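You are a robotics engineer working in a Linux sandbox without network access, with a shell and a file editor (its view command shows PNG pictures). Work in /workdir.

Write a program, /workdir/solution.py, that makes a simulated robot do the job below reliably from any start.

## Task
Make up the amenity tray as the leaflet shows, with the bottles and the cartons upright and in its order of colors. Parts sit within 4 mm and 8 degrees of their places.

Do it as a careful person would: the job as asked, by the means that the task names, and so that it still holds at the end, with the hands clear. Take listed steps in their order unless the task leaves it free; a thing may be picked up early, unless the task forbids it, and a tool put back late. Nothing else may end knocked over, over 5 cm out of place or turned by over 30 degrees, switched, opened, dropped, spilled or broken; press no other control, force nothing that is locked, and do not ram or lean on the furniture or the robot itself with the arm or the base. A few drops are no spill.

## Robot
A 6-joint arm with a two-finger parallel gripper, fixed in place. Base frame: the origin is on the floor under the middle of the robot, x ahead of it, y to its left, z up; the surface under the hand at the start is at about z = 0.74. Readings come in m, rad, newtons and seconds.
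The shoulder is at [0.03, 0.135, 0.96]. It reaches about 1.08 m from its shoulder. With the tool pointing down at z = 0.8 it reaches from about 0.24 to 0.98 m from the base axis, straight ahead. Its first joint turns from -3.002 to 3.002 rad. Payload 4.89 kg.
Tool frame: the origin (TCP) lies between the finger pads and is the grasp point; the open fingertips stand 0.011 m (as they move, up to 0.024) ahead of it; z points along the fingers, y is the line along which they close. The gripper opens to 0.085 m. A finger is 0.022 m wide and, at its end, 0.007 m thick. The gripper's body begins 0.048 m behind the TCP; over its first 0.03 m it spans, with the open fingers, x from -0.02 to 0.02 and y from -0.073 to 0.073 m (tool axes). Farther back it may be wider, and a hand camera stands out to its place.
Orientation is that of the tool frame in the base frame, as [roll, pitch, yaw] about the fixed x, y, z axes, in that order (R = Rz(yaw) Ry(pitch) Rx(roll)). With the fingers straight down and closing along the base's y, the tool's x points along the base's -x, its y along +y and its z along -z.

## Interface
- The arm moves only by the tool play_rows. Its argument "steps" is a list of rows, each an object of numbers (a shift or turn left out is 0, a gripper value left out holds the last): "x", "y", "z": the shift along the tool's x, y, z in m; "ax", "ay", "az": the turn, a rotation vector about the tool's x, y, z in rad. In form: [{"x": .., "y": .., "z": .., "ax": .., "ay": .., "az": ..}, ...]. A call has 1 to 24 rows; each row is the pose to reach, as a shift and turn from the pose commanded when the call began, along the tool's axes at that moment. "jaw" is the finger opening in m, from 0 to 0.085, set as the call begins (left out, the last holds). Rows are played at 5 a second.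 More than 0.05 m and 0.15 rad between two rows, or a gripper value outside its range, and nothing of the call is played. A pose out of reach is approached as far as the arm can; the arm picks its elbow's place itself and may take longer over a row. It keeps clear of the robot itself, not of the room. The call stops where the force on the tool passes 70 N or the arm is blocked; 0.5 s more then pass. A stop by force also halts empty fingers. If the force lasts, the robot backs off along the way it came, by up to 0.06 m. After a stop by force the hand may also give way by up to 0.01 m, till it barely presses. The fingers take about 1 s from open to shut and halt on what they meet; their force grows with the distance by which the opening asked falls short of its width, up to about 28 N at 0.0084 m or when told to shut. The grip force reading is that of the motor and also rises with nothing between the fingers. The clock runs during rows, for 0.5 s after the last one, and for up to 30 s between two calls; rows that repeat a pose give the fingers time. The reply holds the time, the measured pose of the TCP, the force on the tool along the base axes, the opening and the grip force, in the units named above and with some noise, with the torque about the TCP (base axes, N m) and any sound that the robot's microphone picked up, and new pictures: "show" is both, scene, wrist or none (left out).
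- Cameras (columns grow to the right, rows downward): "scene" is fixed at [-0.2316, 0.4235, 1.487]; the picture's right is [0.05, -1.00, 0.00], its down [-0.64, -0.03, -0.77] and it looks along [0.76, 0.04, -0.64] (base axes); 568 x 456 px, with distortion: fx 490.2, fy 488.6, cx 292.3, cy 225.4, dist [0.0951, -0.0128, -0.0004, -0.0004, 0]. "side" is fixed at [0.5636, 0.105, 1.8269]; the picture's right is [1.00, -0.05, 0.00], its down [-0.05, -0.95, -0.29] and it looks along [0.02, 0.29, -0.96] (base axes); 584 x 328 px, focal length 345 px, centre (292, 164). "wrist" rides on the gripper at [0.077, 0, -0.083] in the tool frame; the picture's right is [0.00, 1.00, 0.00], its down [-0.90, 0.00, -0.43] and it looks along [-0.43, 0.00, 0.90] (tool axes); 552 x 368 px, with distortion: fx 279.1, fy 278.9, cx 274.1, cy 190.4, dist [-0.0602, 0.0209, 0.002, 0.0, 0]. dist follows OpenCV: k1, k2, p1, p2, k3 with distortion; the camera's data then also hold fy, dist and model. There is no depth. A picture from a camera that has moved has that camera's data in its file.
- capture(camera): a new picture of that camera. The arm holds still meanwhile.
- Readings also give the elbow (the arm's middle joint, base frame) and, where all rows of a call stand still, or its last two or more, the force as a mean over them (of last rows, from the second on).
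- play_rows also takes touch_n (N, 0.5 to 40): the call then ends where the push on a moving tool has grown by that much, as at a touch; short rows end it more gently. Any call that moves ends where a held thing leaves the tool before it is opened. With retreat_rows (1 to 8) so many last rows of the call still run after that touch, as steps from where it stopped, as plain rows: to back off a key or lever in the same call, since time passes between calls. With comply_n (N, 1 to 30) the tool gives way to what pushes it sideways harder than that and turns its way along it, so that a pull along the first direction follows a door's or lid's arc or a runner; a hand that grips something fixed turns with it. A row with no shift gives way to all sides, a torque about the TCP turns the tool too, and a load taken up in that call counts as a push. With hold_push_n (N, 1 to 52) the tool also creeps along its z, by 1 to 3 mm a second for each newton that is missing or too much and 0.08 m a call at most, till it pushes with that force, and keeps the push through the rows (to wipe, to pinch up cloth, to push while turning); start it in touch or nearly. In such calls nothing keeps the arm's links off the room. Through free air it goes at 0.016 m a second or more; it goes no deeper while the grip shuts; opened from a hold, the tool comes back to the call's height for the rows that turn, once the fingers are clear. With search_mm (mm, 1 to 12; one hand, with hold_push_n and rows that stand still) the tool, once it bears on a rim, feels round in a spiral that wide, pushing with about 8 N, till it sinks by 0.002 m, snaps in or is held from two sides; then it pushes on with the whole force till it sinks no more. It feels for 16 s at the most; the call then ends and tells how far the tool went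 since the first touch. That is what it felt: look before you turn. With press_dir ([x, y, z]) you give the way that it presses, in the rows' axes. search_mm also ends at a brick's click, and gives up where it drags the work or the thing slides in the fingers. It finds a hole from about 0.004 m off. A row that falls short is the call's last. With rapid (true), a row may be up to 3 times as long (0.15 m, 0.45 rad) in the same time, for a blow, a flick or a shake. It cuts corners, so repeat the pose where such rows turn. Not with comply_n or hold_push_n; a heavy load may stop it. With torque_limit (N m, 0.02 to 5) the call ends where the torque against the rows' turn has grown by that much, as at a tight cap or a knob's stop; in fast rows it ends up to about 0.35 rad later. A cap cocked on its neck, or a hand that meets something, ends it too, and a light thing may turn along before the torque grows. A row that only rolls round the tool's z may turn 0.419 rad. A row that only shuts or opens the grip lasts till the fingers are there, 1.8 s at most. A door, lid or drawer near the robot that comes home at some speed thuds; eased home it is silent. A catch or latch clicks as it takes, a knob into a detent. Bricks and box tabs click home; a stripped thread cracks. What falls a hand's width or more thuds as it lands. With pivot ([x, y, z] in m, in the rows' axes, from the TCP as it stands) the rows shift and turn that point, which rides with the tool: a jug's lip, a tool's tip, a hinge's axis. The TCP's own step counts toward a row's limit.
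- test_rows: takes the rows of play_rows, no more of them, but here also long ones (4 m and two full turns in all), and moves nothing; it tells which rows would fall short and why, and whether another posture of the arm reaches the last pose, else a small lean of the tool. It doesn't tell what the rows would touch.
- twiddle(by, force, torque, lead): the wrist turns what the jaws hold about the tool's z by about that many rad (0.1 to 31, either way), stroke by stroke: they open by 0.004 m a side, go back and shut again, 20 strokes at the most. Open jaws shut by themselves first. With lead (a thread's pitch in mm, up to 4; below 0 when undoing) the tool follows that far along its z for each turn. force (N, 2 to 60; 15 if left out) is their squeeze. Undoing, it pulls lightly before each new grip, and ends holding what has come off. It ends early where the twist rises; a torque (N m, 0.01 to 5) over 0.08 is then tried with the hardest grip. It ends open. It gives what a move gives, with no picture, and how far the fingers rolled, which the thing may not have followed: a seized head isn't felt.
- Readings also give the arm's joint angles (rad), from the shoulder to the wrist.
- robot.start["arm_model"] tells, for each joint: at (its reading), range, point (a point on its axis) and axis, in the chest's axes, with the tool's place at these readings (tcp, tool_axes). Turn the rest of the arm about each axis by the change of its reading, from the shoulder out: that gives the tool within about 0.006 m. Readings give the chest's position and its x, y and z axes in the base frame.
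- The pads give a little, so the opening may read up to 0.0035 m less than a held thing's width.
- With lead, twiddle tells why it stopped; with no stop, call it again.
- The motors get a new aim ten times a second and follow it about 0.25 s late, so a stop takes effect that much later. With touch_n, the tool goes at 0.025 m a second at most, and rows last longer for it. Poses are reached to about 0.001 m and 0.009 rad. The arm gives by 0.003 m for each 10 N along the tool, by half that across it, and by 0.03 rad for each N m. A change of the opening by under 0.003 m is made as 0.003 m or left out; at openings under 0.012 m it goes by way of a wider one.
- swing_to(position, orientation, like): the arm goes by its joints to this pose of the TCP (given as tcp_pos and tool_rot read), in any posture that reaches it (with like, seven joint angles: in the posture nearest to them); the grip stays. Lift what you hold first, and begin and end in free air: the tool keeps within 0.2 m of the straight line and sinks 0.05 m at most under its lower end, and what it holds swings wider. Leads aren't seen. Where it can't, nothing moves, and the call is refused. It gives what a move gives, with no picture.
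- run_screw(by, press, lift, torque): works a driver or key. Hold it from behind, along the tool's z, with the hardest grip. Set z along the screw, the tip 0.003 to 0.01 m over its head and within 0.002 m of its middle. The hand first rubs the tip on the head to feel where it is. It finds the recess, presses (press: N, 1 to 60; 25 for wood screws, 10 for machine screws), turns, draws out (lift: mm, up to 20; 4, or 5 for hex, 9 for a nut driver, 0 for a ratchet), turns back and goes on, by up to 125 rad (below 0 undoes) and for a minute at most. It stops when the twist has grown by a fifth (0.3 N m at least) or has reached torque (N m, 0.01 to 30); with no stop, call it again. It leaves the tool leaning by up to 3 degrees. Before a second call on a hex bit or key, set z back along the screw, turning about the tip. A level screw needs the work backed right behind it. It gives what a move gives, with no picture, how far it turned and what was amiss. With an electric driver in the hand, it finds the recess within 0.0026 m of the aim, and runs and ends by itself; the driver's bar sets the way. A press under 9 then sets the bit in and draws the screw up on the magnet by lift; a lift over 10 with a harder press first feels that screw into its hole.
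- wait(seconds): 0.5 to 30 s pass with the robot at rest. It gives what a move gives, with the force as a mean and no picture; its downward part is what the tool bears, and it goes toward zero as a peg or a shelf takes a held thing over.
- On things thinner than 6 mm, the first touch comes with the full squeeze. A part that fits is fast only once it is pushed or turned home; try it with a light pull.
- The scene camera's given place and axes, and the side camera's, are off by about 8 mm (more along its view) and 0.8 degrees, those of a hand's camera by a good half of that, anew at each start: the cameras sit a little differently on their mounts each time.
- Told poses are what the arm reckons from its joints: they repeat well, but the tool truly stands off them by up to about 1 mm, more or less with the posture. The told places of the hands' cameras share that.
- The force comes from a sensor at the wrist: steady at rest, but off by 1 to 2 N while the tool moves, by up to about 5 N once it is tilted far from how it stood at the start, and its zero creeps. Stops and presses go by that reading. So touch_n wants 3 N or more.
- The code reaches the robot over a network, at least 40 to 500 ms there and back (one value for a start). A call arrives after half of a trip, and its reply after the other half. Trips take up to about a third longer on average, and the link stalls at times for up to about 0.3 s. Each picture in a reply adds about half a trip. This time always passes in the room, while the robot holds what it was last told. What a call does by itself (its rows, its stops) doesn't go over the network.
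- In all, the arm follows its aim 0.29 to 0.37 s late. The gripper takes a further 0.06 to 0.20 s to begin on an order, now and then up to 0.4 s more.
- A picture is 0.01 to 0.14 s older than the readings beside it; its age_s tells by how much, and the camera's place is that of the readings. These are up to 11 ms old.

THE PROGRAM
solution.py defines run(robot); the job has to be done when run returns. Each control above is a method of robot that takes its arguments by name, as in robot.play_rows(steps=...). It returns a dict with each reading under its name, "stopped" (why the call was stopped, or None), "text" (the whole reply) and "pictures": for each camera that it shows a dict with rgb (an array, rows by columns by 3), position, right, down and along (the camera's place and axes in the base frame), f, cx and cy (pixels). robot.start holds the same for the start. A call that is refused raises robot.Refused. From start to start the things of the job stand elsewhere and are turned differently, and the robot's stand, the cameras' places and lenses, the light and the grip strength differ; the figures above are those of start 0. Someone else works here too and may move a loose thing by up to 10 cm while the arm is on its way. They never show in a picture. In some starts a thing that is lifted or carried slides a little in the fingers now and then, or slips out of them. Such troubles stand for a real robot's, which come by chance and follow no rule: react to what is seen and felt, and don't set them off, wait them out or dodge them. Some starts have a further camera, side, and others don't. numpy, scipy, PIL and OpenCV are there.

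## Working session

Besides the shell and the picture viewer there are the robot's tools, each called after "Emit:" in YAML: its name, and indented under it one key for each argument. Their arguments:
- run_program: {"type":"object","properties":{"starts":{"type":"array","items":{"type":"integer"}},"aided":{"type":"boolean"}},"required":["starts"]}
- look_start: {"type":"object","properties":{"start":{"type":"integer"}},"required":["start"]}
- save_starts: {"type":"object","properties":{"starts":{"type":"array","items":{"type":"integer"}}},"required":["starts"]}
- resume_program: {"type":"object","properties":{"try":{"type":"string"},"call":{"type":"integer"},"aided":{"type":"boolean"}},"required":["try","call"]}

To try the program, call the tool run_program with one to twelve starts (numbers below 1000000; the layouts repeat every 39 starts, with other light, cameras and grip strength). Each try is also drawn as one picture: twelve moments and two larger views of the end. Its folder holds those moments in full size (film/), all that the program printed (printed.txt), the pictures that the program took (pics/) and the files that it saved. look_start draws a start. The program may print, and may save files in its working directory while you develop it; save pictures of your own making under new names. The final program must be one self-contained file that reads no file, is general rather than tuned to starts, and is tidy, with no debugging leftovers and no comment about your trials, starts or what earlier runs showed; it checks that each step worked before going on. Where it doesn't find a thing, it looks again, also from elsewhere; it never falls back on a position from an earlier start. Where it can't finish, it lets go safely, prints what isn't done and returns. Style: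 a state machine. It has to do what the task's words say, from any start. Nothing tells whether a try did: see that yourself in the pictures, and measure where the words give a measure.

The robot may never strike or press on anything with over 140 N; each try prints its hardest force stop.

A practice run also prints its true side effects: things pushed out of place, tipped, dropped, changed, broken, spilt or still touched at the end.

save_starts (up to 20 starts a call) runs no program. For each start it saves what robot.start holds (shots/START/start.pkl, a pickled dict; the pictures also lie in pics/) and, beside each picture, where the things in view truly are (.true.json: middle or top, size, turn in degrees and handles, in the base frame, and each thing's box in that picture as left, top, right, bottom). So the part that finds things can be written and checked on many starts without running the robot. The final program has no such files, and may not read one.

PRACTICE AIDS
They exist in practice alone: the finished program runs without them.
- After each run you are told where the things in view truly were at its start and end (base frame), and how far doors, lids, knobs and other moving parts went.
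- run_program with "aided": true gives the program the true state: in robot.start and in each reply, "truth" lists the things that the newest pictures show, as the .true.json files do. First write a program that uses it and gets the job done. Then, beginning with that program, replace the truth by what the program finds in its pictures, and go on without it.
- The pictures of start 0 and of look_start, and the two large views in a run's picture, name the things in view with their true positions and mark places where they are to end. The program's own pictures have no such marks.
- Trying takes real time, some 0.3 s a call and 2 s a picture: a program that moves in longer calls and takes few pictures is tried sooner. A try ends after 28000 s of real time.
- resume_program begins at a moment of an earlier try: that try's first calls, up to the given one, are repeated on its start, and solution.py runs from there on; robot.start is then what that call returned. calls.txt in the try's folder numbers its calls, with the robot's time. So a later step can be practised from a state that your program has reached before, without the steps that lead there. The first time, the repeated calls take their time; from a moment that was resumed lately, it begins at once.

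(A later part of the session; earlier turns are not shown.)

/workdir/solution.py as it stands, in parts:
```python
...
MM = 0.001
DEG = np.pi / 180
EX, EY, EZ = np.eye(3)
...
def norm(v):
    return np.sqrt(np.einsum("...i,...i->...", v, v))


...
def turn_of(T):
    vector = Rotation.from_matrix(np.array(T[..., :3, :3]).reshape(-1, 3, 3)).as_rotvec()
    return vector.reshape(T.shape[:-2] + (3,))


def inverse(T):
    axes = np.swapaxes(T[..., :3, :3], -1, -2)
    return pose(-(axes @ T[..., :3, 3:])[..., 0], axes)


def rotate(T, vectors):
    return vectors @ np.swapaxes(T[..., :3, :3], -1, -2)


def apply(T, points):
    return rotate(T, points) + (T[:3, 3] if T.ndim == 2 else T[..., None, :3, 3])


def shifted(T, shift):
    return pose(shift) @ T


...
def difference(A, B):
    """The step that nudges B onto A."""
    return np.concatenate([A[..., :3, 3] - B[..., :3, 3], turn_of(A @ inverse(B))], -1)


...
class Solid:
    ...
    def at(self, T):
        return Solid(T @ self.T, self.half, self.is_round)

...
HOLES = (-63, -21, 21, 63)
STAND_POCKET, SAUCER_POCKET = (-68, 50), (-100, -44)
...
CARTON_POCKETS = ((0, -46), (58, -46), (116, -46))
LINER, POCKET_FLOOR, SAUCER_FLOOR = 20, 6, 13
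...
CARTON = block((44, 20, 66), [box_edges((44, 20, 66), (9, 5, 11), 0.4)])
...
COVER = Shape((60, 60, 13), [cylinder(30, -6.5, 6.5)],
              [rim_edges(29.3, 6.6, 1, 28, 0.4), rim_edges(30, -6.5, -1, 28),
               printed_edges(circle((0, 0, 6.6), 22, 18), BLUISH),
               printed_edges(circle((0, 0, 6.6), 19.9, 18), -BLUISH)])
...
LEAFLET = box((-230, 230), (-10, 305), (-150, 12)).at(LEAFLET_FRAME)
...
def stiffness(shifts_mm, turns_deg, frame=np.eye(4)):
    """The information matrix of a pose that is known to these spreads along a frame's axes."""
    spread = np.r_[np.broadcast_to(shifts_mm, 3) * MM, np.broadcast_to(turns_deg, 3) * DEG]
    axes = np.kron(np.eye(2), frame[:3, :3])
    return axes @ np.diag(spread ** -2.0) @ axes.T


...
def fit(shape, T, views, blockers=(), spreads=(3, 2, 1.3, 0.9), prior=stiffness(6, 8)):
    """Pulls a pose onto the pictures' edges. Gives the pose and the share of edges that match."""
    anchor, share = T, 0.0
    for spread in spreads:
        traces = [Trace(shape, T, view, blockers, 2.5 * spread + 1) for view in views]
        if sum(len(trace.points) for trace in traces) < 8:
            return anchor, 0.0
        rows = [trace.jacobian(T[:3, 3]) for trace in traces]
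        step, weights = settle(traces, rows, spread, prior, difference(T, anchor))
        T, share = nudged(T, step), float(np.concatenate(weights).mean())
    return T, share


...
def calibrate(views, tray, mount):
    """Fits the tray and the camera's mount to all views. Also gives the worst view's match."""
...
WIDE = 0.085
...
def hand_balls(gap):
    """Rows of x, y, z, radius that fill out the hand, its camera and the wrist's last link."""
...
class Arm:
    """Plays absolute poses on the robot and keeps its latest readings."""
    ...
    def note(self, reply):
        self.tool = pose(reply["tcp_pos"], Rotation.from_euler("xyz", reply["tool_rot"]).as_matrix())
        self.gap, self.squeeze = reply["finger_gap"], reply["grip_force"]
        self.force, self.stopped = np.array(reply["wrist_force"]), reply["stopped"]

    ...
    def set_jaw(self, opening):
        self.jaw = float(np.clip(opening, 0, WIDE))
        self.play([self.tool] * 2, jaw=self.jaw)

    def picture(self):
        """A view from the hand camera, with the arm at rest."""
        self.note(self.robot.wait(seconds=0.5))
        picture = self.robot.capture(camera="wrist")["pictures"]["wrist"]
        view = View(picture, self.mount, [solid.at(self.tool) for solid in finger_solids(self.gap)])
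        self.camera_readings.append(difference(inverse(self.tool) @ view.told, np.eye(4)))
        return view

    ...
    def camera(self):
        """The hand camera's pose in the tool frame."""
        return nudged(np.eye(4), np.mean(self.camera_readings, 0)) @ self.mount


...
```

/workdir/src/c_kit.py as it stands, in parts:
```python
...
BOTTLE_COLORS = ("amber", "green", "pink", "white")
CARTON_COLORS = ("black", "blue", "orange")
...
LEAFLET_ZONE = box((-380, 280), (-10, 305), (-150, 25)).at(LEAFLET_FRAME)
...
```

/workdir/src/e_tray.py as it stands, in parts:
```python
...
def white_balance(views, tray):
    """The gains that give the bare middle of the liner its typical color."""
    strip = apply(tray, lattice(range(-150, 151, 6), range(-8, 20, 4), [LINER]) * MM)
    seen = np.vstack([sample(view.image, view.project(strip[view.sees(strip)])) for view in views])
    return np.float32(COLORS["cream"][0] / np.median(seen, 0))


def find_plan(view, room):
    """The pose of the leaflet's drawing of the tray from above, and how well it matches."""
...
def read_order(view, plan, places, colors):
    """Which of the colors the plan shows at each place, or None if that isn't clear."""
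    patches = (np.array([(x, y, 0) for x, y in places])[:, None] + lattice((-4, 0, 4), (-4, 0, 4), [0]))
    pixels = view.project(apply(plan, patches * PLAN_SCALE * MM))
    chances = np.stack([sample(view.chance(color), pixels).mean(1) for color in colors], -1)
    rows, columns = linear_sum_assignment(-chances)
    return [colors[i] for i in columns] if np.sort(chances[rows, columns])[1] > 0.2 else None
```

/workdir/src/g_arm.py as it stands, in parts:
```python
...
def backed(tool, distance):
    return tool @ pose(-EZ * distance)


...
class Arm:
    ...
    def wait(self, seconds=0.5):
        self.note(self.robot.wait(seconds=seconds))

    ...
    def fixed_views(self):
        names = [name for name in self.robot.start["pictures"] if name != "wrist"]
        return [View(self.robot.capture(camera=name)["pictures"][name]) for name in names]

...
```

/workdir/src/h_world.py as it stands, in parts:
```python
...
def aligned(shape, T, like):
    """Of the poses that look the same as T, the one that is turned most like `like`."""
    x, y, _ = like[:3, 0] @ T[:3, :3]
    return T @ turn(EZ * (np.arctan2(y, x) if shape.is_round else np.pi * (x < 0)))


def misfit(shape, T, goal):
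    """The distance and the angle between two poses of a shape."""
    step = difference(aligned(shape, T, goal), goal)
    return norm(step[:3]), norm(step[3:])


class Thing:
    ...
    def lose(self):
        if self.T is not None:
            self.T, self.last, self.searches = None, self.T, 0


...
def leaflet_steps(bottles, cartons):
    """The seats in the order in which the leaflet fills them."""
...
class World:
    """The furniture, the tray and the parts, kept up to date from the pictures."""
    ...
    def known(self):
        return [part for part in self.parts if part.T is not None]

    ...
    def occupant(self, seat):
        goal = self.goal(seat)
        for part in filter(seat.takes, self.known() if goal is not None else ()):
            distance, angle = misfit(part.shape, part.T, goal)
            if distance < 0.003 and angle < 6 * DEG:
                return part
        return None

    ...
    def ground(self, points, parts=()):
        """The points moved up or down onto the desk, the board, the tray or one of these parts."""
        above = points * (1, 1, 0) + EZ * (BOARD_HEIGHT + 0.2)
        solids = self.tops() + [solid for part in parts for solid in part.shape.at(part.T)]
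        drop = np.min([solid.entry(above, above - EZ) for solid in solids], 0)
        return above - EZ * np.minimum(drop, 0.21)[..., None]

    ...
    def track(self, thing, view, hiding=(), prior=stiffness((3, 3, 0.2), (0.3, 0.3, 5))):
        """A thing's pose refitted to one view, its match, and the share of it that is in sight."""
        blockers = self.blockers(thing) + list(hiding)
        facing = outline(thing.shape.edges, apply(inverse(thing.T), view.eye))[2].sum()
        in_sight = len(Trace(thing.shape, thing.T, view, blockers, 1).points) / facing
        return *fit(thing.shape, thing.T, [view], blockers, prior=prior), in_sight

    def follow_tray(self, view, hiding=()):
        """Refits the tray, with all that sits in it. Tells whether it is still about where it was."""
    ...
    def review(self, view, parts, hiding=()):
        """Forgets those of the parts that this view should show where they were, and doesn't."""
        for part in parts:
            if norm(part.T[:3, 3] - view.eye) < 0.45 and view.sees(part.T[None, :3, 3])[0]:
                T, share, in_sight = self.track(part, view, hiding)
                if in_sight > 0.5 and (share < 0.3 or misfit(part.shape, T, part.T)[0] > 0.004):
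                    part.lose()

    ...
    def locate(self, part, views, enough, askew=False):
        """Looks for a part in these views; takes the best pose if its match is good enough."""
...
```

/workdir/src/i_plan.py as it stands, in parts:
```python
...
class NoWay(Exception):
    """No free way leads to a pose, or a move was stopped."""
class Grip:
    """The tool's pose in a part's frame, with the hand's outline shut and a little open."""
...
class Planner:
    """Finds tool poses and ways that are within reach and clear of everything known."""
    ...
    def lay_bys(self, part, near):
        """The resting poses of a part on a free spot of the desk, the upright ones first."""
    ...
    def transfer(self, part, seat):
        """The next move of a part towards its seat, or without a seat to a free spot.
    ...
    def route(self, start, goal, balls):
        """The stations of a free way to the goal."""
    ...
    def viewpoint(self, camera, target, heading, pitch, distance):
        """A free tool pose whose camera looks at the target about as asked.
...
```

```bash
cd /workdir && cat > src/j_job.py <<'EOF'


# --------------------------------------------------------------------------------------
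# The job, as a state machine: each state is a method that returns the next state
# --------------------------------------------------------------------------------------

# Looks: x and y of the target (mm), the camera's heading and pitch (degrees), its distance (m).
TRAY_LOOKS = [(0, 0, 90, 20, 0.27), (0, 0, 135, -10, 0.24), (10, 0, 200, 40, 0.25),
              (0, 10, 90, 50, 0.25), (-10, 0, -30, 30, 0.25), (0, 0, 30, 0, 0.23)]
LEAFLET_LOOKS = [(100, 260, 90, 52, 0.27), (60, 260, 70, 45, 0.3), (150, 260, 110, 40, 0.3), (-80, 260, 90, 50, 0.33)]
BOARD_LOOKS = [(340, 60, 0, 20, 0.35), (370, 90, 90, 10, 0.35), (350, -60, 90, 20, 0.33), (360, 20, 170, 20, 0.33),
               (-350, 60, 180, 20, 0.35), (-370, 90, 90, 10, 0.35), (-350, -70, 90, 20, 0.33), (-370, 0, 10, 20, 0.33)]
DESK_LOOKS = [(x, y, heading, 20, 0.45) for x, y, heading in (
    (480, 260, 60), (560, 60, 0), (500, -220, 20), (300, -240, 90), (0, -260, 90), (-300, -240, 90),
    (-500, -220, 160), (-560, 60, 180), (-480, 260, 120), (-250, 120, 90), (0, 80, 90), (280, 160, 90))]
CLOSE_LOOKS = [[(0, 0, 90, 10, 0.3), (0, 0, 150, 35, 0.28), (0, 0, 30, 35, 0.28)],
               [(0, 0, -10, 20, 0.42), (0, 0, 90, 45, 0.36), (0, 0, 190, 20, 0.42), (0, 0, 90, -10, 0.24)]]
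FINAL_LOOKS = [(50, 0, 130, 35, 0.3), (0, 0, 90, 5, 0.32), (-50, 0, 50, 35, 0.3)]

ATTEMPTS = 12
TOUCH = 5.0
SQUEEZE = {CARTON: 0.003, COVER: 0.003}


class Job:
    def __init__(self, robot):
        self.arm, self.world = Arm(robot), World()
        self.planner = Planner(self.world, self.arm.kinematics)
        self.views = []  # taken since a part was last known to move
        self.seat = self.part = self.grip = self.lay_by = None
        self.in_hand = None  # the held part's pose in the tool frame
        self.aim = None  # the tool pose at which the part is to be taken or let go
        self.mishaps = self.inspections = 0

    def run(self):
        state = self.find_tray
        while state:
            try:
                state = state()
            except (NoWay, self.arm.robot.Refused):
                self.mishaps += 1
                state = self.recover if self.mishaps < 30 else self.finish

    # ---- moving and looking

    def load(self):
        """Balls that fill out the hand and what it holds."""
        balls = hand_balls(round(min(self.arm.gap, WIDE), 3))
        if self.in_hand is None:
            return balls
        return np.vstack([balls, np.pad(apply(self.in_hand, self.part.shape.hull), ((0, 0), (0, 1)))])

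    def travel(self, goal, **options):
        stations = self.planner.route(self.arm.tool, goal, self.load())
        if not self.arm.move(*stations, speed=0.22 if self.in_hand is None else 0.18, **options):
            raise NoWay(self.arm.stopped)

    def look_at(self, target, heading, pitch, distance):
        self.travel(self.planner.viewpoint(self.arm.camera, target, heading, pitch, distance))
        if self.arm.jaw < WIDE:
            self.arm.set_jaw(WIDE)
        return self.arm.picture()

    def looks(self, looks, centre=None):
        """The views of those looks that can be taken. They are about the tray or another centre."""
        for x, y, heading, pitch, distance in looks:
            room = self.world.room
            middle = self.world.tray.T[:3, 3] + EZ * LINER * MM if centre is None else centre
            try:
                yield self.look_at(middle + rotate(room, np.array([x, y, 0]) * MM),
                                   heading * DEG + turn_of(room)[2], pitch * DEG, distance)
            except NoWay:
                continue

    def loose_parts(self):
        seated = self.world.seated()
        return [part for part in self.world.known() if part not in seated]

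    def is_holding(self):
        return self.arm.gap > self.arm.jaw + 0.0003 and abs(self.arm.gap - self.grip.width + 0.001) < 0.005

    # ---- states

    def find_tray(self):
        """Finds the tray with a fixed camera, then measures it with the hand camera."""
        arm, world = self.arm, self.world
        world.room, share = max(map(find_tray, arm.fixed_views() + [arm.picture()]), key=lambda found: found[1])
        if share < 0.36:
            raise NoWay("no tray in sight")
        world.tray.T, world.leaflet, self.views = world.room, [LEAFLET_ZONE.at(world.room)], []
        for view in self.looks(TRAY_LOOKS):
            guess = world.tray.T if self.views else find_tray(view)[0]
            self.views.append(view)
            world.tray.T, arm.mount, share = calibrate(self.views, guess, arm.mount)
        if len(self.views) < 3 or share < LIKELY:
            arm.mount = np.eye(4)
            raise NoWay("tray not measured")
        world.room, arm.balance = world.tray.T, white_balance(self.views, world.tray.T)
        for view in self.views:
            view.balance = arm.balance
        return self.read_leaflet

    def read_leaflet(self):
        holes = [(STAND_POCKET[0] + x, STAND_POCKET[1]) for x in HOLES]
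        for view in self.looks(LEAFLET_LOOKS):
            plan, share = find_plan(view, self.world.room)
            orders = read_order(view, plan, holes, BOTTLE_COLORS), read_order(view, plan, CARTON_POCKETS, CARTON_COLORS)
            if share > SURE and all(orders):
                self.world.leaflet = [solid.at(plan) for solid in LEAFLET]
                self.world.seats = leaflet_steps(*orders)
                return self.survey
        raise NoWay("leaflet not read")

    def survey(self):
        self.views += self.looks(BOARD_LOOKS)
        for enough, part in itertools.product((SURE, LIKELY), self.world.parts):
            if part.T is None:
                self.world.locate(part, self.views, enough)
        return self.choose

    def choose(self):
        """Takes up the leaflet's first step that isn't done."""
        world = self.world
        for self.part in world.parts:
            if self.part.T is None and self.part.searches < 4:
                return self.search
        for self.seat in world.seats:
            goal = world.goal(self.seat)
            spare = list(filter(self.seat.takes, self.loose_parts()))
            if spare and goal is not None and not world.occupant(self.seat) and self.seat.attempts < ATTEMPTS:
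                self.seat.attempts += 1
                self.part = min(spare, key=lambda part: norm((part.T - goal)[:3, 3]) - part.T[2, 2])
                return self.plan
        return self.inspect

    def search(self):
        """Looks for a lost part: first about where it was, then over the whole desk."""
        part = self.part
        if part.searches == 0:
            self.views = []
        if part.last is not None and part.searches < len(CLOSE_LOOKS):
            centre = self.world.ground(part.last[:3, 3]) + EZ * 0.02
            self.views += self.looks(CLOSE_LOOKS[part.searches], centre)
        else:
            self.views += self.looks(DESK_LOOKS if part.searches % 2 == 0 else BOARD_LOOKS)
        part.searches += 1
        self.world.locate(part, self.views, SURE if part.searches == 1 else LIKELY)
        if part.T is None and part.searches > 1:
            self.world.locate(part, self.views, LIKELY, askew=True)
        return self.choose

    def plan(self):
        """Plans the part's next move. A neighbor that leaves no room for it is set aside first."""
        part, move = self.part, self.planner.transfer(self.part, self.seat)
        hull = apply(part.T, part.shape.hull)
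        gaps = {other: other.shape.distance(apply(inverse(other.T), hull)).mean() - other.T[2, 3] + part.T[2, 3]
                for other in self.loose_parts() if other is not part}
        for other in sorted(gaps, key=gaps.get):
            if move is None and gaps[other] < 0.1:
                self.part, move = other, self.planner.transfer(other, None)
        if move is None:
            self.seat.attempts += 3
            part.lose()
            return self.choose
        self.grip, self.aim, self.lay_by = move
        return self.approach

    def approach(self):
        """Makes sure from above, and again from close by, that all still stands as planned."""
        part, world = self.part, self.world
        heading = np.arctan2(-self.aim[1, 0], -self.aim[0, 0])
        view = self.look_at(part.T[:3, 3], heading, 15 * DEG, 0.28)
        for close in (False, True):
            if close:
                self.arm.set_jaw(self.planner.opening(part, self.aim, self.grip.width))
                self.travel(backed(self.aim, STANDOFF))
                view = self.arm.picture()
            loose = self.loose_parts()
            world.review(view, loose)
            if any(other.T is None for other in loose):
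                return self.choose
            T, share, _ = world.track(part, view, prior=stiffness((0.7, 0.7, 0.2), (0.5, 0.5, 1)))
            if share > LIKELY:
                self.aim, part.T = T @ inverse(part.T) @ self.aim, T
        return self.grasp

    def grasp(self):
        arm, part = self.arm, self.part
        opening, place = arm.jaw, part.T
        part.lose()
        if not arm.move(self.aim, speed=0.025, touch_n=TOUCH):
            arm.move(backed(arm.tool, 0.002), speed=0.02)
        if norm((arm.tool - self.aim)[:3, 3]) < 0.005:
            arm.set_jaw(self.grip.width - SQUEEZE.get(part.shape, 0.006))
            if self.is_holding():
                self.in_hand = inverse(arm.tool) @ place
                return self.lift
            arm.set_jaw(opening)
        arm.move(backed(self.aim, STANDOFF))
        return self.choose

    def lift(self):
        if not self.arm.move(shifted(self.arm.tool, EZ * LIFT), speed=0.06):
            raise NoWay(self.arm.stopped)
        return self.carry

    def destination(self):
        """The tool pose that puts the held part down, as it now lies in the fingers."""
        grips = [Grip(inverse(self.in_hand), self.grip.width)]
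        if self.lay_by is None:
            places = [(self.world.goal(self.seat), self.world.holder(self.seat))]
        else:
            places = [(self.lay_by, None)]
        for rise in (0, 0.002, 0.004):
            for T, holder in places:
                tools, costs = self.planner.holds(self.part, shifted(T, EZ * rise), grips, holder)
                if np.isfinite(costs[0]):
                    return tools[0]
        stops = self.planner.lay_bys(self.part, self.arm.tool[:3, 3])
        holds = [self.planner.holds(self.part, T, grips) for T in stops]
        best = np.argmin([costs[0] - 5 * T[2, 2] for T, (_, costs) in zip(stops, holds)])
        self.lay_by = stops[best]
        return holds[best][0][0]

    def carry(self):
        """Brings the part over its place, and measures both in one picture."""
        arm, world, part = self.arm, self.world, self.part
        self.aim = self.destination()
        self.travel(shifted(self.aim, EZ * (LIFT if self.lay_by is not None else self.seat.depth + 0.04)))
        view = arm.picture()
        if not self.is_holding():
            return self.recover
        expected = arm.tool @ self.in_hand
        T, share = fit(part.shape, expected, [view], (), (5, 3.5, 2.5, 1.8, 1.3),
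                       stiffness((1, 0.5, 1), (1, 3, 1), arm.tool))
        goal = self.aim @ self.in_hand
        self.in_hand = inverse(arm.tool) @ T
        if self.lay_by is None:
            before = world.goal(self.seat)
            world.follow_tray(view, part.shape.at(T))
            goal = world.goal(self.seat) @ inverse(before) @ goal
        self.aim = goal @ inverse(self.in_hand)
        return self.set_down

    def set_down(self):
        arm = self.arm
        depth = self.seat.depth if self.lay_by is None else 0.0
        if not arm.move(shifted(self.aim, EZ * (depth + 0.006)), speed=0.06):
            raise NoWay(arm.stopped)
        arm.move(shifted(self.aim, -EZ * 0.006), speed=0.012, touch_n=TOUCH)
        return self.release

    def release(self):
        arm, part = self.arm, self.part
        arm.set_jaw(self.planner.opening(part, arm.tool, self.grip.width))
        part.T, self.in_hand = arm.tool @ self.in_hand, None
        arm.move(backed(arm.tool, STANDOFF), speed=0.06)
        return self.check

    def check(self):
        """Sees whether the part stands where it was put."""
        arm, world, part = self.arm, self.world, self.part
        view = self.look_at(part.T[:3, 3], np.arctan2(-arm.tool[1, 0], -arm.tool[0, 0]), 18 * DEG, 0.22)
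        world.follow_tray(view)
        T, share, _ = world.track(part, view, prior=stiffness((3, 3, 1), (2, 2, 5)))
        part.T = T
        if share < LIKELY:
            part.lose()
        return self.choose

    def recover(self):
        """Goes on after a stopped move, with or without the part."""
        self.arm.wait(1.5)
        if self.in_hand is not None and self.is_holding():
            return self.carry
        if self.in_hand is not None:
            self.part.last, self.in_hand = self.arm.tool @ self.in_hand, None
        return self.choose if self.world.seats else self.find_tray

    def inspect(self):
        self.views = list(self.looks(FINAL_LOOKS))
        return self.finish

    def finish(self):
        return None


def run(robot):
    Job(robot).run()
EOF
cat > dev.py <<'EOF'


# ======== development wrapper (not part of the final program) ========
import pickle, time, traceback, os, resource
cv2.setNumThreads(1)
np.set_printoptions(precision=2, suppress=True, linewidth=200)
_LOG = []
def LOG(*a):
    _LOG.append(' '.join(str(x) for x in a))
    with open('log.txt', 'a') as f: f.write(_LOG[-1] + '\n')
def MD(d): return np.r_[d[:3] / MM, d[3:] / DEG].round(1)
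class Rec:
    def __init__(s, r):
        s.r, s.start, s.Refused, s.calls, s.t, s.pics = r, r.start, r.Refused, [], 0, 0
    def __getattr__(s, n):
        def call(**k):
            try: out = getattr(s.r, n)(**k)
            except s.Refused as e:
                LOG('  REFUSED', n, e); s.calls.append((n, k, None)); raise
            s.t = out.get('t', s.t)
            s.calls.append((n, k, {**out, 'pictures': {c: {a: b for a, b in p.items() if a != 'rgb'} for c, p in out.get('pictures', {}).items()}}))
            if out.get('stopped'): LOG('  STOP', len(s.calls), out['stopped'], np.array(out['wrist_force']))
            if 'ound' in out['text'] or 'hear' in out['text']: LOG('  SOUND', len(s.calls), [l for l in out['text'].split('\n') if 'ound' in l or 'hear' in l])
            return out
        return call
def _state(name):
    f = getattr(Job, name)
    def g(s):
        r, W = s.arm.robot, s.world; ih = s.in_hand; c0 = len(r.calls); known = W.known(); tr = W.tray.T; p0 = s.part and s.part.T
        try: nx = f(s)
        except NoWay as e:
            LOG(f'{c0} t{r.t:.0f} {name} NOWAY {e}'); raise
        x = ''
        rel = lambda T: MD(difference(inverse(W.tray.T) @ T, np.eye(4)))
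        if name == 'plan' and nx.__name__ == 'approach': x = f'{s.part.name} at {rel(s.part.T)} w{s.grip.width*1e3:.0f} c{s.grip.cost:.1f} tilt{np.arccos(min(1,-s.aim[2,2]))/DEG:.0f}' + ('' if s.lay_by is None else f' via {rel(s.lay_by)}')
        if name == 'approach' and s.part.T is not None: x = f'moved {MD(difference(s.part.T,p0))}'
        if name == 'grasp': x = f'gap {s.arm.gap*1e3:.1f} jaw {s.arm.jaw*1e3:.1f} F {[c[2]["grip_force"] for c in r.calls[-2:] if c[2] and "grip_force" in c[2]]} f {s.arm.force}'
        if name in ('carry', 'line_up') and s.in_hand is not None: x = f'gap {s.arm.gap*1e3:.1f} inhand {MD(difference(s.in_hand, ih))} tray {MD(difference(W.tray.T, tr))[[0,1,5]]} f {s.arm.force}'
        if name == 'set_down': x = f'off {MD(difference(s.arm.tool, s.aim))} f {s.arm.force}'
        if name == 'check' and s.part.T is not None:
            G = W.goal(s.seat) if s.lay_by is None else s.lay_by
            if G is not None: x = f'misfit {MD(difference(aligned(s.part.shape, s.part.T, G), G))}'
        if name == 'search': x = f'{s.part.name} #{s.part.searches} ' + ('none' if s.part.T is None else f'{rel(s.part.T)}' + ('' if s.part.last is None else f' moved {norm((s.part.T-s.part.last)[:3,3])/MM:.1f}'))
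        lost = [p.name for p in known if p.T is None and not (name == 'grasp' and s.in_hand is not None)]
        if lost: x += f' LOST {lost}'
        if x or name not in ('choose', 'lift', 'release'): LOG(f'{c0} t{r.t:.0f} {name}>{nx and nx.__name__} {x}')
        _SNAP.append(dict(name=name, c0=c0, c1=len(r.calls), parts=[p.T for p in W.parts], tray=W.tray.T, room=W.room, leaflet=[(x.T, x.half) for x in W.leaflet], part=s.part and W.parts.index(s.part), seat=s.seat and W.seats.index(s.seat), in_hand=s.in_hand, ih0=ih, aim=s.aim, lay_by=s.lay_by, mount=s.arm.mount, balance=s.arm.balance, tool=s.arm.tool, width=s.grip and s.grip.width))
        return nx
    g.__name__ = name; setattr(Job, name, g)
_SNAP = []
for _n in 'find_tray read_leaflet survey choose search plan approach grasp lift carry line_up set_down release check recover inspect finish'.split():
    if hasattr(Job, _n): _state(_n)
def run(robot):
    r = Rec(robot); t0 = time.time()
    try: Job(r).run()
    except Exception: LOG(traceback.format_exc()); print(traceback.format_exc()[-600:])
    finally:
        pickle.dump((r.start, r.calls, _SNAP), open('rec.pkl', 'wb'))
        LOG(f'END t{r.t:.0f} calls {len(r.calls)} real {time.time()-t0:.0f} cpu {time.process_time():.0f} mem {resource.getrusage(0).ru_maxrss//1024}')
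EOF
cat > exp1.py <<'EOF'

def _occ(self, seat):
    goal = self.goal(seat)
    for part in filter(seat.takes, self.known() if goal is not None else ()):
        if misfit(part.shape, part.T, goal)[0] < 0.02: return part
World.occupant = _occ
EOF
cat > build.sh <<'EOF'
#!/bin/bash
# ./build.sh [extra files]: no args = final program
cd /workdir; cat src/*.py "$@" > solution.py; python -m py_compile solution.py && wc -l solution.py
EOF
chmod +x build.sh; ./build.sh dev.py exp1.py
(for i in $(seq 60); do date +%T; free -m | sed -n 2p; ps aux --sort=-rss | head -4 | cut -c1-170; sleep 10; done > /tmp/ps.txt 2>&1 &)
```

```text
1665 solution.py
```

Emit:
run_program:
  starts: [13,12]
  aided: true

```text
start 13: the program ran to its end; ended at 825 s after 410 calls; force stops 0; side effects: none; picture: runs/008_start13/film.png
truly, at the start (base frame, m): bamboo bottle stand middle [0.408, 0.769, 0.766], turned -45.0 degrees; guest shampoo bottle middle [0.481, 0.315, 0.794], turned 168.0 degrees; guest conditioner bottle middle [0.322, 0.753, 0.794], turned -45.0 degrees; guest body wash bottle middle [0.252, 0.732, 0.794], turned -57.0 degrees; guest lotion bottle middle [0.354, 0.666, 0.794], turned 150.0 degrees; soap saucer middle [0.202, 0.665, 0.759], turned 23.0 degrees; wrapped soap middle [0.317, 0.603, 0.761], turned 93.0 degrees; frosted rinsing glass middle [0.783, 0.381, 0.79], turned 34.0 degrees; glass cover middle [0.704, 0.329, 0.756], turned -45.0 degrees; frosted rinsing glass middle [0.89, 0.297, 0.79], turned 175.0 degrees; glass cover middle [0.789, 0.266, 0.756], turned 159.0 degrees; dental kit carton middle [0.725, 0.159, 0.783], turned -45.0 degrees; shower cap carton middle [0.59, 0.216, 0.783], turned 70.0 degrees; cotton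 pad carton middle [0.623, 0.299, 0.783], turned -137.0 degrees
truly, at the end (base frame, m): bamboo bottle stand middle [0.503, 0.55, 0.772], turned 135.0 degrees; guest shampoo bottle middle [0.459, 0.595, 0.806], turned -176.0 degrees; guest conditioner bottle middle [0.489, 0.565, 0.806], turned 66.0 degrees; guest body wash bottle middle [0.517, 0.535, 0.806], turned -117.0 degrees; guest lotion bottle middle [0.547, 0.505, 0.806], turned -170.0 degrees; soap saucer middle [0.415, 0.507, 0.772], turned -45.0 degrees; wrapped soap middle [0.414, 0.508, 0.784], turned -45.0 degrees; frosted rinsing glass middle [0.591, 0.461, 0.796], turned -162.0 degrees; glass cover middle [0.591, 0.461, 0.831], turned -94.0 degrees; frosted rinsing glass middle [0.638, 0.413, 0.796], turned -53.0 degrees; glass cover middle [0.637, 0.412, 0.831], turned -89.0 degrees; dental kit carton middle [0.484, 0.433, 0.789], turned 135.0 degrees; shower cap carton middle [0.524, 0.394, 0.789], turned -45.0 degrees; cotton pad carton middle [0.566, 0.352, 0.789], turned 137.0 degrees; amenity tray middle [0.516, 0.467, 0.762], turned -45.0 degrees; amenity board middle [0.534, 0.484, 0.745], turned -45.0 degrees

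start 12: the program ran to its end; ended at 911 s after 408 calls; force stops 0; side effects: none; picture: runs/008_start12/film.png
truly, at the start (base frame, m): bamboo bottle stand middle [0.747, 0.43, 0.766], turned 158.0 degrees; guest shampoo bottle middle [0.59, 0.3, 0.794], turned -90.0 degrees; guest conditioner bottle middle [0.623, 0.365, 0.794], turned -66.0 degrees; guest body wash bottle middle [0.582, 0.459, 0.794], turned 60.0 degrees; guest lotion bottle middle [0.66, 0.3, 0.794], turned -90.0 degrees; soap saucer middle [0.499, 0.443, 0.759], turned 5.0 degrees; wrapped soap middle [0.499, 0.317, 0.761], turned -53.0 degrees; frosted rinsing glass middle [0.725, -0.165, 0.79], turned -90.0 degrees; glass cover middle [0.609, -0.171, 0.756], turned -15.0 degrees; frosted rinsing glass middle [0.738, -0.24, 0.79], turned 90.0 degrees; glass cover middle [0.515, -0.333, 0.756], turned 146.0 degrees; dental kit carton middle [0.679, -0.325, 0.783], turned -15.0 degrees; shower cap carton middle [0.525, -0.148, 0.783], turned -90.0 degrees; cotton pad carton middle [0.525, -0.224, 0.783], turned -90.0 degrees; amenity tray middle [0.595, 0.065, 0.762], turned -90.0 degrees; amenity board middle [0.62, 0.065, 0.745], turned -90.0 degrees
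truly, at the end (base frame, m): bamboo bottle stand middle [0.646, 0.133, 0.772], turned 90.0 degrees; guest shampoo bottle middle [0.646, 0.196, 0.806], turned 96.0 degrees; guest conditioner bottle middle [0.646, 0.154, 0.806], turned 114.0 degrees; guest body wash bottle middle [0.646, 0.112, 0.806], turned -16.0 degrees; guest lotion bottle middle [0.646, 0.07, 0.806], turned 100.0 degrees; soap saucer middle [0.552, 0.165, 0.772], turned 90.0 degrees; wrapped soap middle [0.552, 0.165, 0.784], turned 91.0 degrees; frosted rinsing glass middle [0.643, 0.008, 0.796], turned -96.0 degrees; glass cover middle [0.643, 0.007, 0.831], turned 41.0 degrees; frosted rinsing glass middle [0.643, -0.059, 0.796], turned -55.0 degrees; glass cover middle [0.643, -0.059, 0.831], turned 137.0 degrees; dental kit carton middle [0.549, 0.064, 0.789], turned -90.0 degrees; shower cap carton middle [0.55, 0.006, 0.789], turned -90.0 degrees; cotton pad carton middle [0.549, -0.05, 0.789], turned 90.0 degrees; amenity tray middle [0.595, 0.065, 0.762], turned -90.0 degrees; amenity board middle [0.62, 0.065, 0.745], turned -90.0 degrees
```

```bash
cd /workdir; cat runs/008_start13/log.txt | cut -c1-190; grep -E "set_down|END|search" runs/008_start12/log.txt; sed -n 60,72p /tmp/ps.txt
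```

```text
0 t38 find_tray>read_leaflet 
22 t44 read_leaflet>survey 
25 t84 survey>choose 
49 t84 plan>approach bottle stand at [-289.9  137.6   16.     0.     0.   179.8] w46 c0.9 tilt0
49 t119 approach>grasp moved [ 0.1 -0.5  0.2  0.   0.2  0.1]
57 t125 grasp>lift gap 46.0 jaw 40.0 F [0.0, 21.1] f [-0.4  0.3  0.3]
60 t138 carry>set_down gap 46.0 inhand [-0.   0.5 -0.2  0.2  0.2 -0. ] tray [ 0.2  0.1 -0.1] f [-0.1  0.3 -0.9]
  STOP 66 stopped in row 11: the force on the tool changed by as much as was asked; the commanded pose now lies on the row's line, as far along as the tool got [-0.1  0.3  0.9]
64 t144 set_down>release off [ 0.2  0.3  1.4 -0.1 -0.1 -0.1] f [-0.1  0.3  0.9]
68 t152 check>choose misfit [-0.2  0.1  0.6 -0.6 -0.6 -0.3]
72 t152 plan>approach amber bottle at [  81.8 -132.4   44.5    0.     0.    44.9] w32 c0.5 tilt0
72 t163 approach>grasp moved [-0.   0.6 -0.  -0.3  0.1  0. ]
79 t169 grasp>lift gap 31.3 jaw 26.0 F [0.0, 12.1] f [0.1 0.2 0.5]
82 t176 carry>set_down gap 31.3 inhand [-0.4  0.5  0.8  0.1  1.3 -0. ] tray [-0.2  1.   0.2] f [0.2 0.6 0.1]
  STOP 87 stopped in row 17: the force on the tool changed by as much as was asked; the commanded pose now lies on the row's line, as far along as the tool got [0.2 0.4 0.4]
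85 t183 set_down>release off [ 0.   0.1  1.8 -0.  -0.1 -0.1] f [0.2 0.4 0.4]
89 t192 check>choose misfit [-0.4  0.   1.3  1.8  1.1  0. ]
93 t192 plan>approach white bottle at [-340.3   65.    44.5    0.     0.    39.6] w32 c0.5 tilt0
93 t209 approach>grasp moved [0.6 0.  0.1 0.  0.2 0. ]
101 t215 grasp>lift gap 31.3 jaw 26.0 F [0.1, 12.1] f [-0.4  0.3  0.5]
104 t231 carry>set_down gap 31.3 inhand [-1.2  0.4  0.7  0.8  1.5 -0. ] tray [-0.3  0.  -0. ] f [-0.3 -0.2 -0.7]
  STOP 111 stopped in row 17: the force on the tool changed by as much as was asked; the commanded pose now lies on the row's line, as far along as the tool got [-0.2  0.4  0.4]
109 t237 set_down>release off [ 0.1 -0.1  0.9 -0.   0.   0. ] f [-0.2  0.4  0.4]
113 t246 check>choose misfit [ 0.9 -0.2  0.8  0.4  0.8 -0. ]
117 t246 plan>approach green bottle at [-374.2    0.7   44.4    0.     0.    59.1] w32 c0.5 tilt0
117 t263 approach>grasp moved [0.3 0.2 0.  0.2 0.  0. ]
125 t269 grasp>lift gap 31.3 jaw 26.0 F [0.1, 12.6] f [0.  0.1 0.1]
128 t277 carry>set_down gap 31.3 inhand [-0.6  0.1  0.1  0.5  0.7 -0. ] tray [-0.2 -0.1  0.1] f [0.  0.7 0. ]
  STOP 133 stopped in row 16: the force on the tool changed by as much as was asked; the commanded pose now lies on the row's line, as far along as the tool got [0.  0.7 1. ]
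131 t283 set_down>release off [ 0.1  0.   1.  -0.2  0.1 -0.2] f [0.  0.7 1. ]
135 t292 check>choose misfit [-0.1 -0.9  0.3  0.2 -0.3  0. ]
139 t292 plan>approach pink bottle at [-256.4   26.    44.4    0.     0.    35.9] w32 c0.5 tilt0
139 t303 approach>grasp moved [-0.  -0.4  0.1  0.   0.1 -0. ]
146 t308 grasp>lift gap 30.9 jaw 26.0 F [0.1, 12.4] f [-0.1  0.6  0.4]
149 t316 carry>set_down gap 30.9 inhand [-0.4  0.5  0.6  0.9  1.1 -0. ] tray [ 0.  -0.1  0.1] f [-0.3  0.3 -0.6]
  STOP 154 stopped in row 17: the force on the tool changed by as much as was asked; the commanded pose now lies on the row's line, as far along as the tool got [0.2 0.7 0.5]
152 t323 set_down>release off [-0.   0.4  0.3 -0.2  0.1  0. ] f [0.2 0.7 0.5]
156 t332 check>choose misfit [-0.1 -0.5 -0.4  0.3 -0.6  0. ]
160 t332 plan>approach glass at [248.6 127.   39.9   0.    0.   54. ] w54 c0.5 tilt0
160 t349 approach>choose  LOST ['glass']
168 t370 search>choose glass #1 [313.7 147.9  39.9   0.    0.   44.9] moved 67.8
179 t370 plan>approach glass at [313.7 147.9  39.9   0.    0.   44.9] w54 c0.5 tilt0
179 t381 approach>grasp moved [ 0.2  0.1  0.  -0.2  0.   0. ]
186 t386 grasp>lift gap 53.6 jaw 48.0 F [0.0, 20.1] f [-0.7  0.5 -0.1]
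189 t399 carry>set_down gap 53.6 inhand [ 0.2  0.3  5.5  0.1 -0.3 -0. ] tray [-0.4 -0.6  0.1] f [-0.3  0.9 -1. ]
  STOP 195 stopped in row 11: the force on the tool changed by as much as was asked; the commanded pose now lies on the row's line, as far along as the tool got [-0.6  0.6  0.2]
193 t404 set_down>release off [ 0.8  0.5  1.5 -0.1 -0.   0.1] f [-0.6  0.6  0.2]
197 t413 check>choose misfit [0.2 0.7 1.  0.7 0.1 0. ]
201 t413 plan>approach glass at [383.9 142.8  39.9   0.    0.   48.4] w54 c0.5 tilt0
201 t424 approach>grasp moved [ 0.3 -0.  -0.  -0.4 -0.1  0. ]
208 t430 grasp>lift gap 54.0 jaw 48.0 F [0.0, 19.2] f [-0.1  0.4  0.5]
211 t442 carry>set_down gap 54.0 inhand [-0.5  0.4 -0.1 -0.3  0.1  0. ] tray [-0.4 -0.4 -0. ] f [-0.5  1.  -0.8]
  STOP 217 stopped in row 11: the force on the tool changed by as much as was asked; the commanded pose now lies on the row's line, as far along as the tool got [-0.1  1.1  0.6]
215 t447 set_down>release off [-0.2 -0.4  1.4  0.1  0.  -0.1] f [-0.1  1.1  0.6]
219 t456 check>choose misfit [-0.6 -0.2  0.7  0.5  0.4  0. ]
223 t456 plan>approach glass cover at [230.2  34.9   6.4   0.    0.   50.3] w60 c1.5 tilt0
223 t465 approach>grasp moved [-0.2 -0.4  0.1  0.   0.1 -0. ]
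230 t474 grasp>lift gap 59.2 jaw 56.5 F [0.1, 3.9] f [0.1 0.4 0.4]
233 t482 carry>set_down gap 59.2 inhand [ 0.5  0.3 -0.  -0.  -0.1  0. ] tray [ 0.3 -0.4  0.1] f [ 0.1  0.5 -0.5]
  STOP 238 stopped in row 10: the force on the tool changed by as much as was asked; the commanded pose now lies on the row's line, as far along as the tool got [ 0.3  0.9 -0.7]
236 t487 set_down>release off [-0.  -0.3 -0.9  0.   0.3  0.2] f [ 0.3  0.9 -0.7]
240 t496 check>choose misfit [ 0.6 -0.1 -0.5  0.1  0.4  0. ]
244 t496 plan>approach glass cover at [335.4  49.5   6.4   0.    0.   38.4] w60 c1.5 tilt0
244 t512 approach>grasp moved [0.2 0.  0.  0.  0.1 0. ]
252 t522 grasp>lift gap 60.1 jaw 56.5 F [0.1, 6.0] f [-0.1  0.8  0.3]
255 t533 carry>set_down gap 60.1 inhand [ 0.1  0.4 -0.3  0.   0.  -0. ] tray [ 0.2 -0.6 -0.1] f [ 0.4  0.6 -0.2]
  STOP 261 stopped in row 10: the force on the tool changed by as much as was asked; the commanded pose now lies on the row's line, as far along as the tool got [-0.1  1.   0.3]
259 t538 set_down>release off [-0.   0.1 -0.3  0.1  0.2 -0. ] f [-0.1  1.   0.3]
263 t546 check>choose misfit [-0.2 -0.  -0.1 -0.7 -0.3  0. ]
267 t546 plan>approach saucer at [-362.7  -81.3    8.9    0.     0.    68. ] w56 c1.5 tilt0
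267 t562 approach>grasp moved [ 0.2 -0.5  0.1 -0.1  0.1 -0.2]
275 t568 grasp>lift gap 56.1 jaw 50.0 F [0.2, 20.6] f [0.  0.7 0.1]
  STOP 278 stopped in row 5: the held thing left the tool; the commanded pose is now the measured one [-0.1  0.8 -0.6]
277 t569 lift NOWAY stopped in row 5: the held thing left the tool; the commanded pose is now the measured one
278 t572 recover>choose 
279 t591 search>choose saucer #1 [-362.6  -81.4    8.9    0.     0.    67.7] moved 29.5
289 t591 plan>approach saucer at [-362.6  -81.4    8.9    0.     0.    67.7] w56 c1.5 tilt0
289 t607 approach>grasp moved [ 0.1 -0.5  0.1 -0.   0.1  0. ]
297 t612 grasp>lift gap 56.1 jaw 50.0 F [0.0, 20.3] f [0.  0.9 0.1]
300 t621 carry>set_down gap 56.1 inhand [ 0.8  0.8 -0.1  0.3 -0.1 -0. ] tray [0. 0. 0.] f [-0.1  1.1 -1.3]
  STOP 305 stopped in row 9: the force on the tool changed by as much as was asked; the commanded pose now lies on the row's line, as far along as the tool got [-0.1  0.7 -0.4]
303 t626 set_down>release off [-0.1  0.7  1.1  0.2  0.  -0. ] f [-0.1  0.7 -0.4]
307 t634 check>choose misfit [0.  1.4 0.8 0.2 0.1 0. ]
311 t634 plan>approach soap at [-237.4  -43.2   10.9    0.     0.   137.6] w36 c1.5 tilt0
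311 t644 approach>grasp moved [-0.1 -0.2 -0.   0.   0.  -0.2]
318 t649 grasp>lift gap 35.9 jaw 30.0 F [0.0, 20.4] f [-0.2  1.1 -0.1]
321 t661 carry>set_down gap 35.9 inhand [-0.5  0.1 -0.4  0.2 -0.2  0.2] tray [ 0.2  0.5 -0. ] f [ 0.1  0.5 -0.3]
  STOP 327 stopped in row 9: the force on the tool changed by as much as was asked; the commanded pose now lies on the row's line, as far along as the tool got [0.  1.2 0.3]
325 t666 set_down>release off [ 0.2  0.1  2.7 -0.1  0.1  0. ] f [0.  1.2 0.3]
329 t674 check>choose misfit [ 0.1  0.3  2.1 -0.7 -0.6 -0.1]
333 t674 plan>approach blue carton at [364.8 -71.9  32.9   0.   -0.  179.6] w20 c0.5 tilt0
333 t689 approach>grasp moved [-0.4  0.1 -0.  -0.1  0.   0.2]
341 t695 grasp>lift gap 19.5 jaw 17.0 F [0.2, 7.5] f [-0.2  0.4  0.1]
344 t708 carry>set_down gap 19.5 inhand [-0.2 -0.3  0.6  0.2 -0.2 -0.2] tray [ 0.6 -0.8 -0.1] f [0.  0.8 0. ]
  STOP 350 stopped in row 11: the force on the tool changed by as much as was asked; the commanded pose now lies on the row's line, as far along as the tool got [0.  1.  0.4]
348 t713 set_down>release off [-0.2 -0.1  0.5  0.3 -0.2 -0. ] f [0.  1.  0.4]
352 t722 check>choose misfit [-0.8 -0.7  0.9 -1.2  1.6 -1. ]
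356 t722 plan>approach orange carton at [ 229.4 -126.2   32.9    0.     0.   114.9] w20 c0.5 tilt0
356 t734 approach>grasp moved [-0.1  0.8  0.   0.  -0.1  0.3]
363 t739 grasp>lift gap 19.5 jaw 17.0 F [0.1, 7.8] f [-0.1  0.4 -0.2]
366 t750 carry>set_down gap 19.5 inhand [ 0.3 -0.  -0.1  0.1 -0.3  0.1] tray [-0.8  1.1 -0. ] f [0.  0.9 0. ]
  STOP 372 stopped in row 12: the force on the tool changed by as much as was asked; the commanded pose now lies on the row's line, as far along as the tool got [-0.4  1.2 -0.4]
370 t756 set_down>release off [ 0.4  0.3  0.8  0.  -0.2  0.2] f [-0.4  1.2 -0.4]
374 t764 check>choose misfit [-1.  -0.1  1.1 -1.6  1.5  0.1]
378 t764 plan>approach black carton at [194.3 -43.9  32.9   0.    0.   87.8] w20 c0.5 tilt0
378 t776 approach>grasp moved [-0.1 -0.1 -0.1 -0.2  0.4 -0.2]
385 t781 grasp>lift gap 19.5 jaw 17.0 F [0.0, 7.9] f [-0.1  1.1 -0.4]
388 t798 carry>set_down gap 19.5 inhand [0.3 0.6 0.4 0.4 0.1 0.8] tray [ 0.1 -0.8 -0. ] f [-0.2  0.7 -0.1]
  STOP 395 stopped in row 7: the force on the tool changed by as much as was asked; the commanded pose now lies on the row's line, as far along as the tool got [-0.1  1.  -0.2]
393 t802 set_down>release off [ 0.2  0.4 11.6 -0.1  0.1 -0. ] f [-0.1  1.  -0.2]
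397 t811 check>choose misfit [ 4.5 -3.3 10.  -2.7 -1.9  1. ]
401 t824 inspect>finish 
410 t824 finish>None 
END t824 calls 410 real 650 cpu 43 mem 393
60 t149 carry>set_down gap 46.1 inhand [-0.4  0.4 -0.3  0.  -0.  -0.1] tray [-0.2 -0.3 -0. ] f [ 0.5  0.1 -0.9]
63 t155 set_down>release off [ 0.   0.3  1.4 -0.2  0.2  0.3] f [ 0.4 -0.2  0.4]
81 t199 carry>set_down gap 31.3 inhand [ 0.2  0.2  1.  -0.   1.4  0. ] tray [ 0.8  0.5 -0.2] f [ 0.5 -0.1 -0.1]
85 t206 set_down>release off [ 0.2 -0.4  0.4  0.1 -0.3  0.1] f [0.3 0.  0.4]
103 t250 carry>set_down gap 31.3 inhand [-1.7 -0.3  0.3  0.8  1.2 -0. ] tray [-0.9 -0.6  0.1] f [ 0.6 -0.9 -0.9]
107 t257 set_down>release off [-0.  -0.1  0.9 -0.   0.1 -0.1] f [0.6 0.  0.3]
125 t296 carry>set_down gap 31.3 inhand [-1.3 -0.2  0.4 -0.2  0.6  0. ] tray [-0.3  0.2  0. ] f [ 0.6  0.3 -0.9]
128 t303 set_down>release off [-0.  -0.1  1.1 -0.1 -0.   0.1] f [0.6 0.1 0.5]
146 t346 carry>set_down gap 31.0 inhand [-0.8 -0.2  0.5 -0.3  1.   0. ] tray [-0.1  0.5 -0. ] f [ 0.8 -0.2 -0.4]
150 t353 set_down>release off [ 0.1 -0.3  1.3 -0.  -0.   0. ] f [ 1.3 -0.1  0.2]
168 t389 carry>set_down gap 54.0 inhand [-0.5  0.2 -0.1  0.1  0.  -0. ] tray [-0.2 -0.3  0.1] f [ 1.3  0.  -1.1]
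171 t395 set_down>release off [ 0.  -0.3  1.3 -0.3  0.1  0.1] f [ 0.7 -0.1 -0.7]
191 t451 search>choose glass #1 [313.3 153.9  40.1  -0.1   0.1  98.8] moved 128.1
211 t487 carry>set_down gap 54.4 inhand [-0.6 -0.6 -0.2  0.6 -0.1  0. ] tray [-0.2 -0.8  0. ] f [ 0.9 -0.5 -0.9]
215 t493 set_down>release off [ 0.3  0.4  1.2  0.2 -0.2 -0.2] f [1.1 0.1 0.3]
233 t533 carry>set_down gap 58.7 inhand [ 0.4 -0.  -0.4  0.4 -0.   0. ] tray [-0.2  0.2 -0. ] f [ 1.2  0.1 -0.5]
236 t539 set_down>release off [-0.3 -0.2 -3.2  0.4 -0.2  0. ] f [ 1.7  0.  -0.2]
257 t603 search>choose glass cover #1 [415.  -80.9   3.6  11.5   9.5  98.3] moved 116.3
277 t636 carry>set_down gap 59.0 inhand [-0.3  0.3 -0.4  0.1  1.1  0. ] tray [-0.6 -0.2 -0.1] f [ 0.7  0.1 -0.9]
280 t642 set_down>release off [ 0.1 -0.   0.5 -0.   0.1 -0.1] f [ 1.   0.7 -0.2]
298 t681 carry>set_down gap 56.2 inhand [ 0.3  0.1  0.   0.1 -0.3 -0. ] tray [-0.1 -0.3  0.1] f [ 1.7 -0.2 -1.8]
302 t686 set_down>release off [ 0.2  0.3 -0.3 -0.1  0.2  0.2] f [ 1.1 -0.1 -1.4]
320 t729 carry>set_down gap 36.0 inhand [-0.1  0.1 -0.1  0.2  0.3 -0.1] tray [-0.  -0.2  0. ] f [ 1.1 -0.1 -1.2]
324 t734 set_down>release off [-0.3 -0.2  2.1  0.1 -0.3  0.3] f [ 1.6  0.2 -0.2]
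343 t788 carry>set_down gap 19.4 inhand [-0.7  0.2  0.   0.2 -0.2  0.1] tray [-0.1  0.3 -0. ] f [ 1.7  0.2 -0.3]
348 t794 set_down>release off [-0.3 -0.5  0.6  0.2 -0.1  0. ] f [ 1.4 -0.1 -0.2]
366 t829 carry>set_down gap 19.4 inhand [-0.2 -0.3 -0.4 -0.3 -0.1 -0.3] tray [ 0.1 -0.3 -0.1] f [ 1.4  0.5 -0.7]
369 t835 set_down>release off [ 0.8 -0.4  0.8  0.1  0.3 -0.2] f [ 1.5 -0.9 -0.8]
387 t877 carry>set_down gap 19.4 inhand [-0.4  0.  -0.1 -0.4 -0.3 -0. ] tray [0.3 0.  0.1] f [ 2.  -0.2 -0.6]
391 t883 set_down>release off [ 0.3  0.4  0.5 -0.   0.  -0.2] f [ 2.4 -0.1 -0.6]
END t910 calls 408 real 710 cpu 46 mem 401
05:49:49
Mem:            3984         704        2927          13         575        3279
USER       PID %CPU %MEM    VSZ   RSS TTY      STAT START   TIME COMMAND
05:49:59
Mem:            3984         720        2911          13         575        3264
USER       PID %CPU %MEM    VSZ   RSS TTY      STAT START   TIME COMMAND
```

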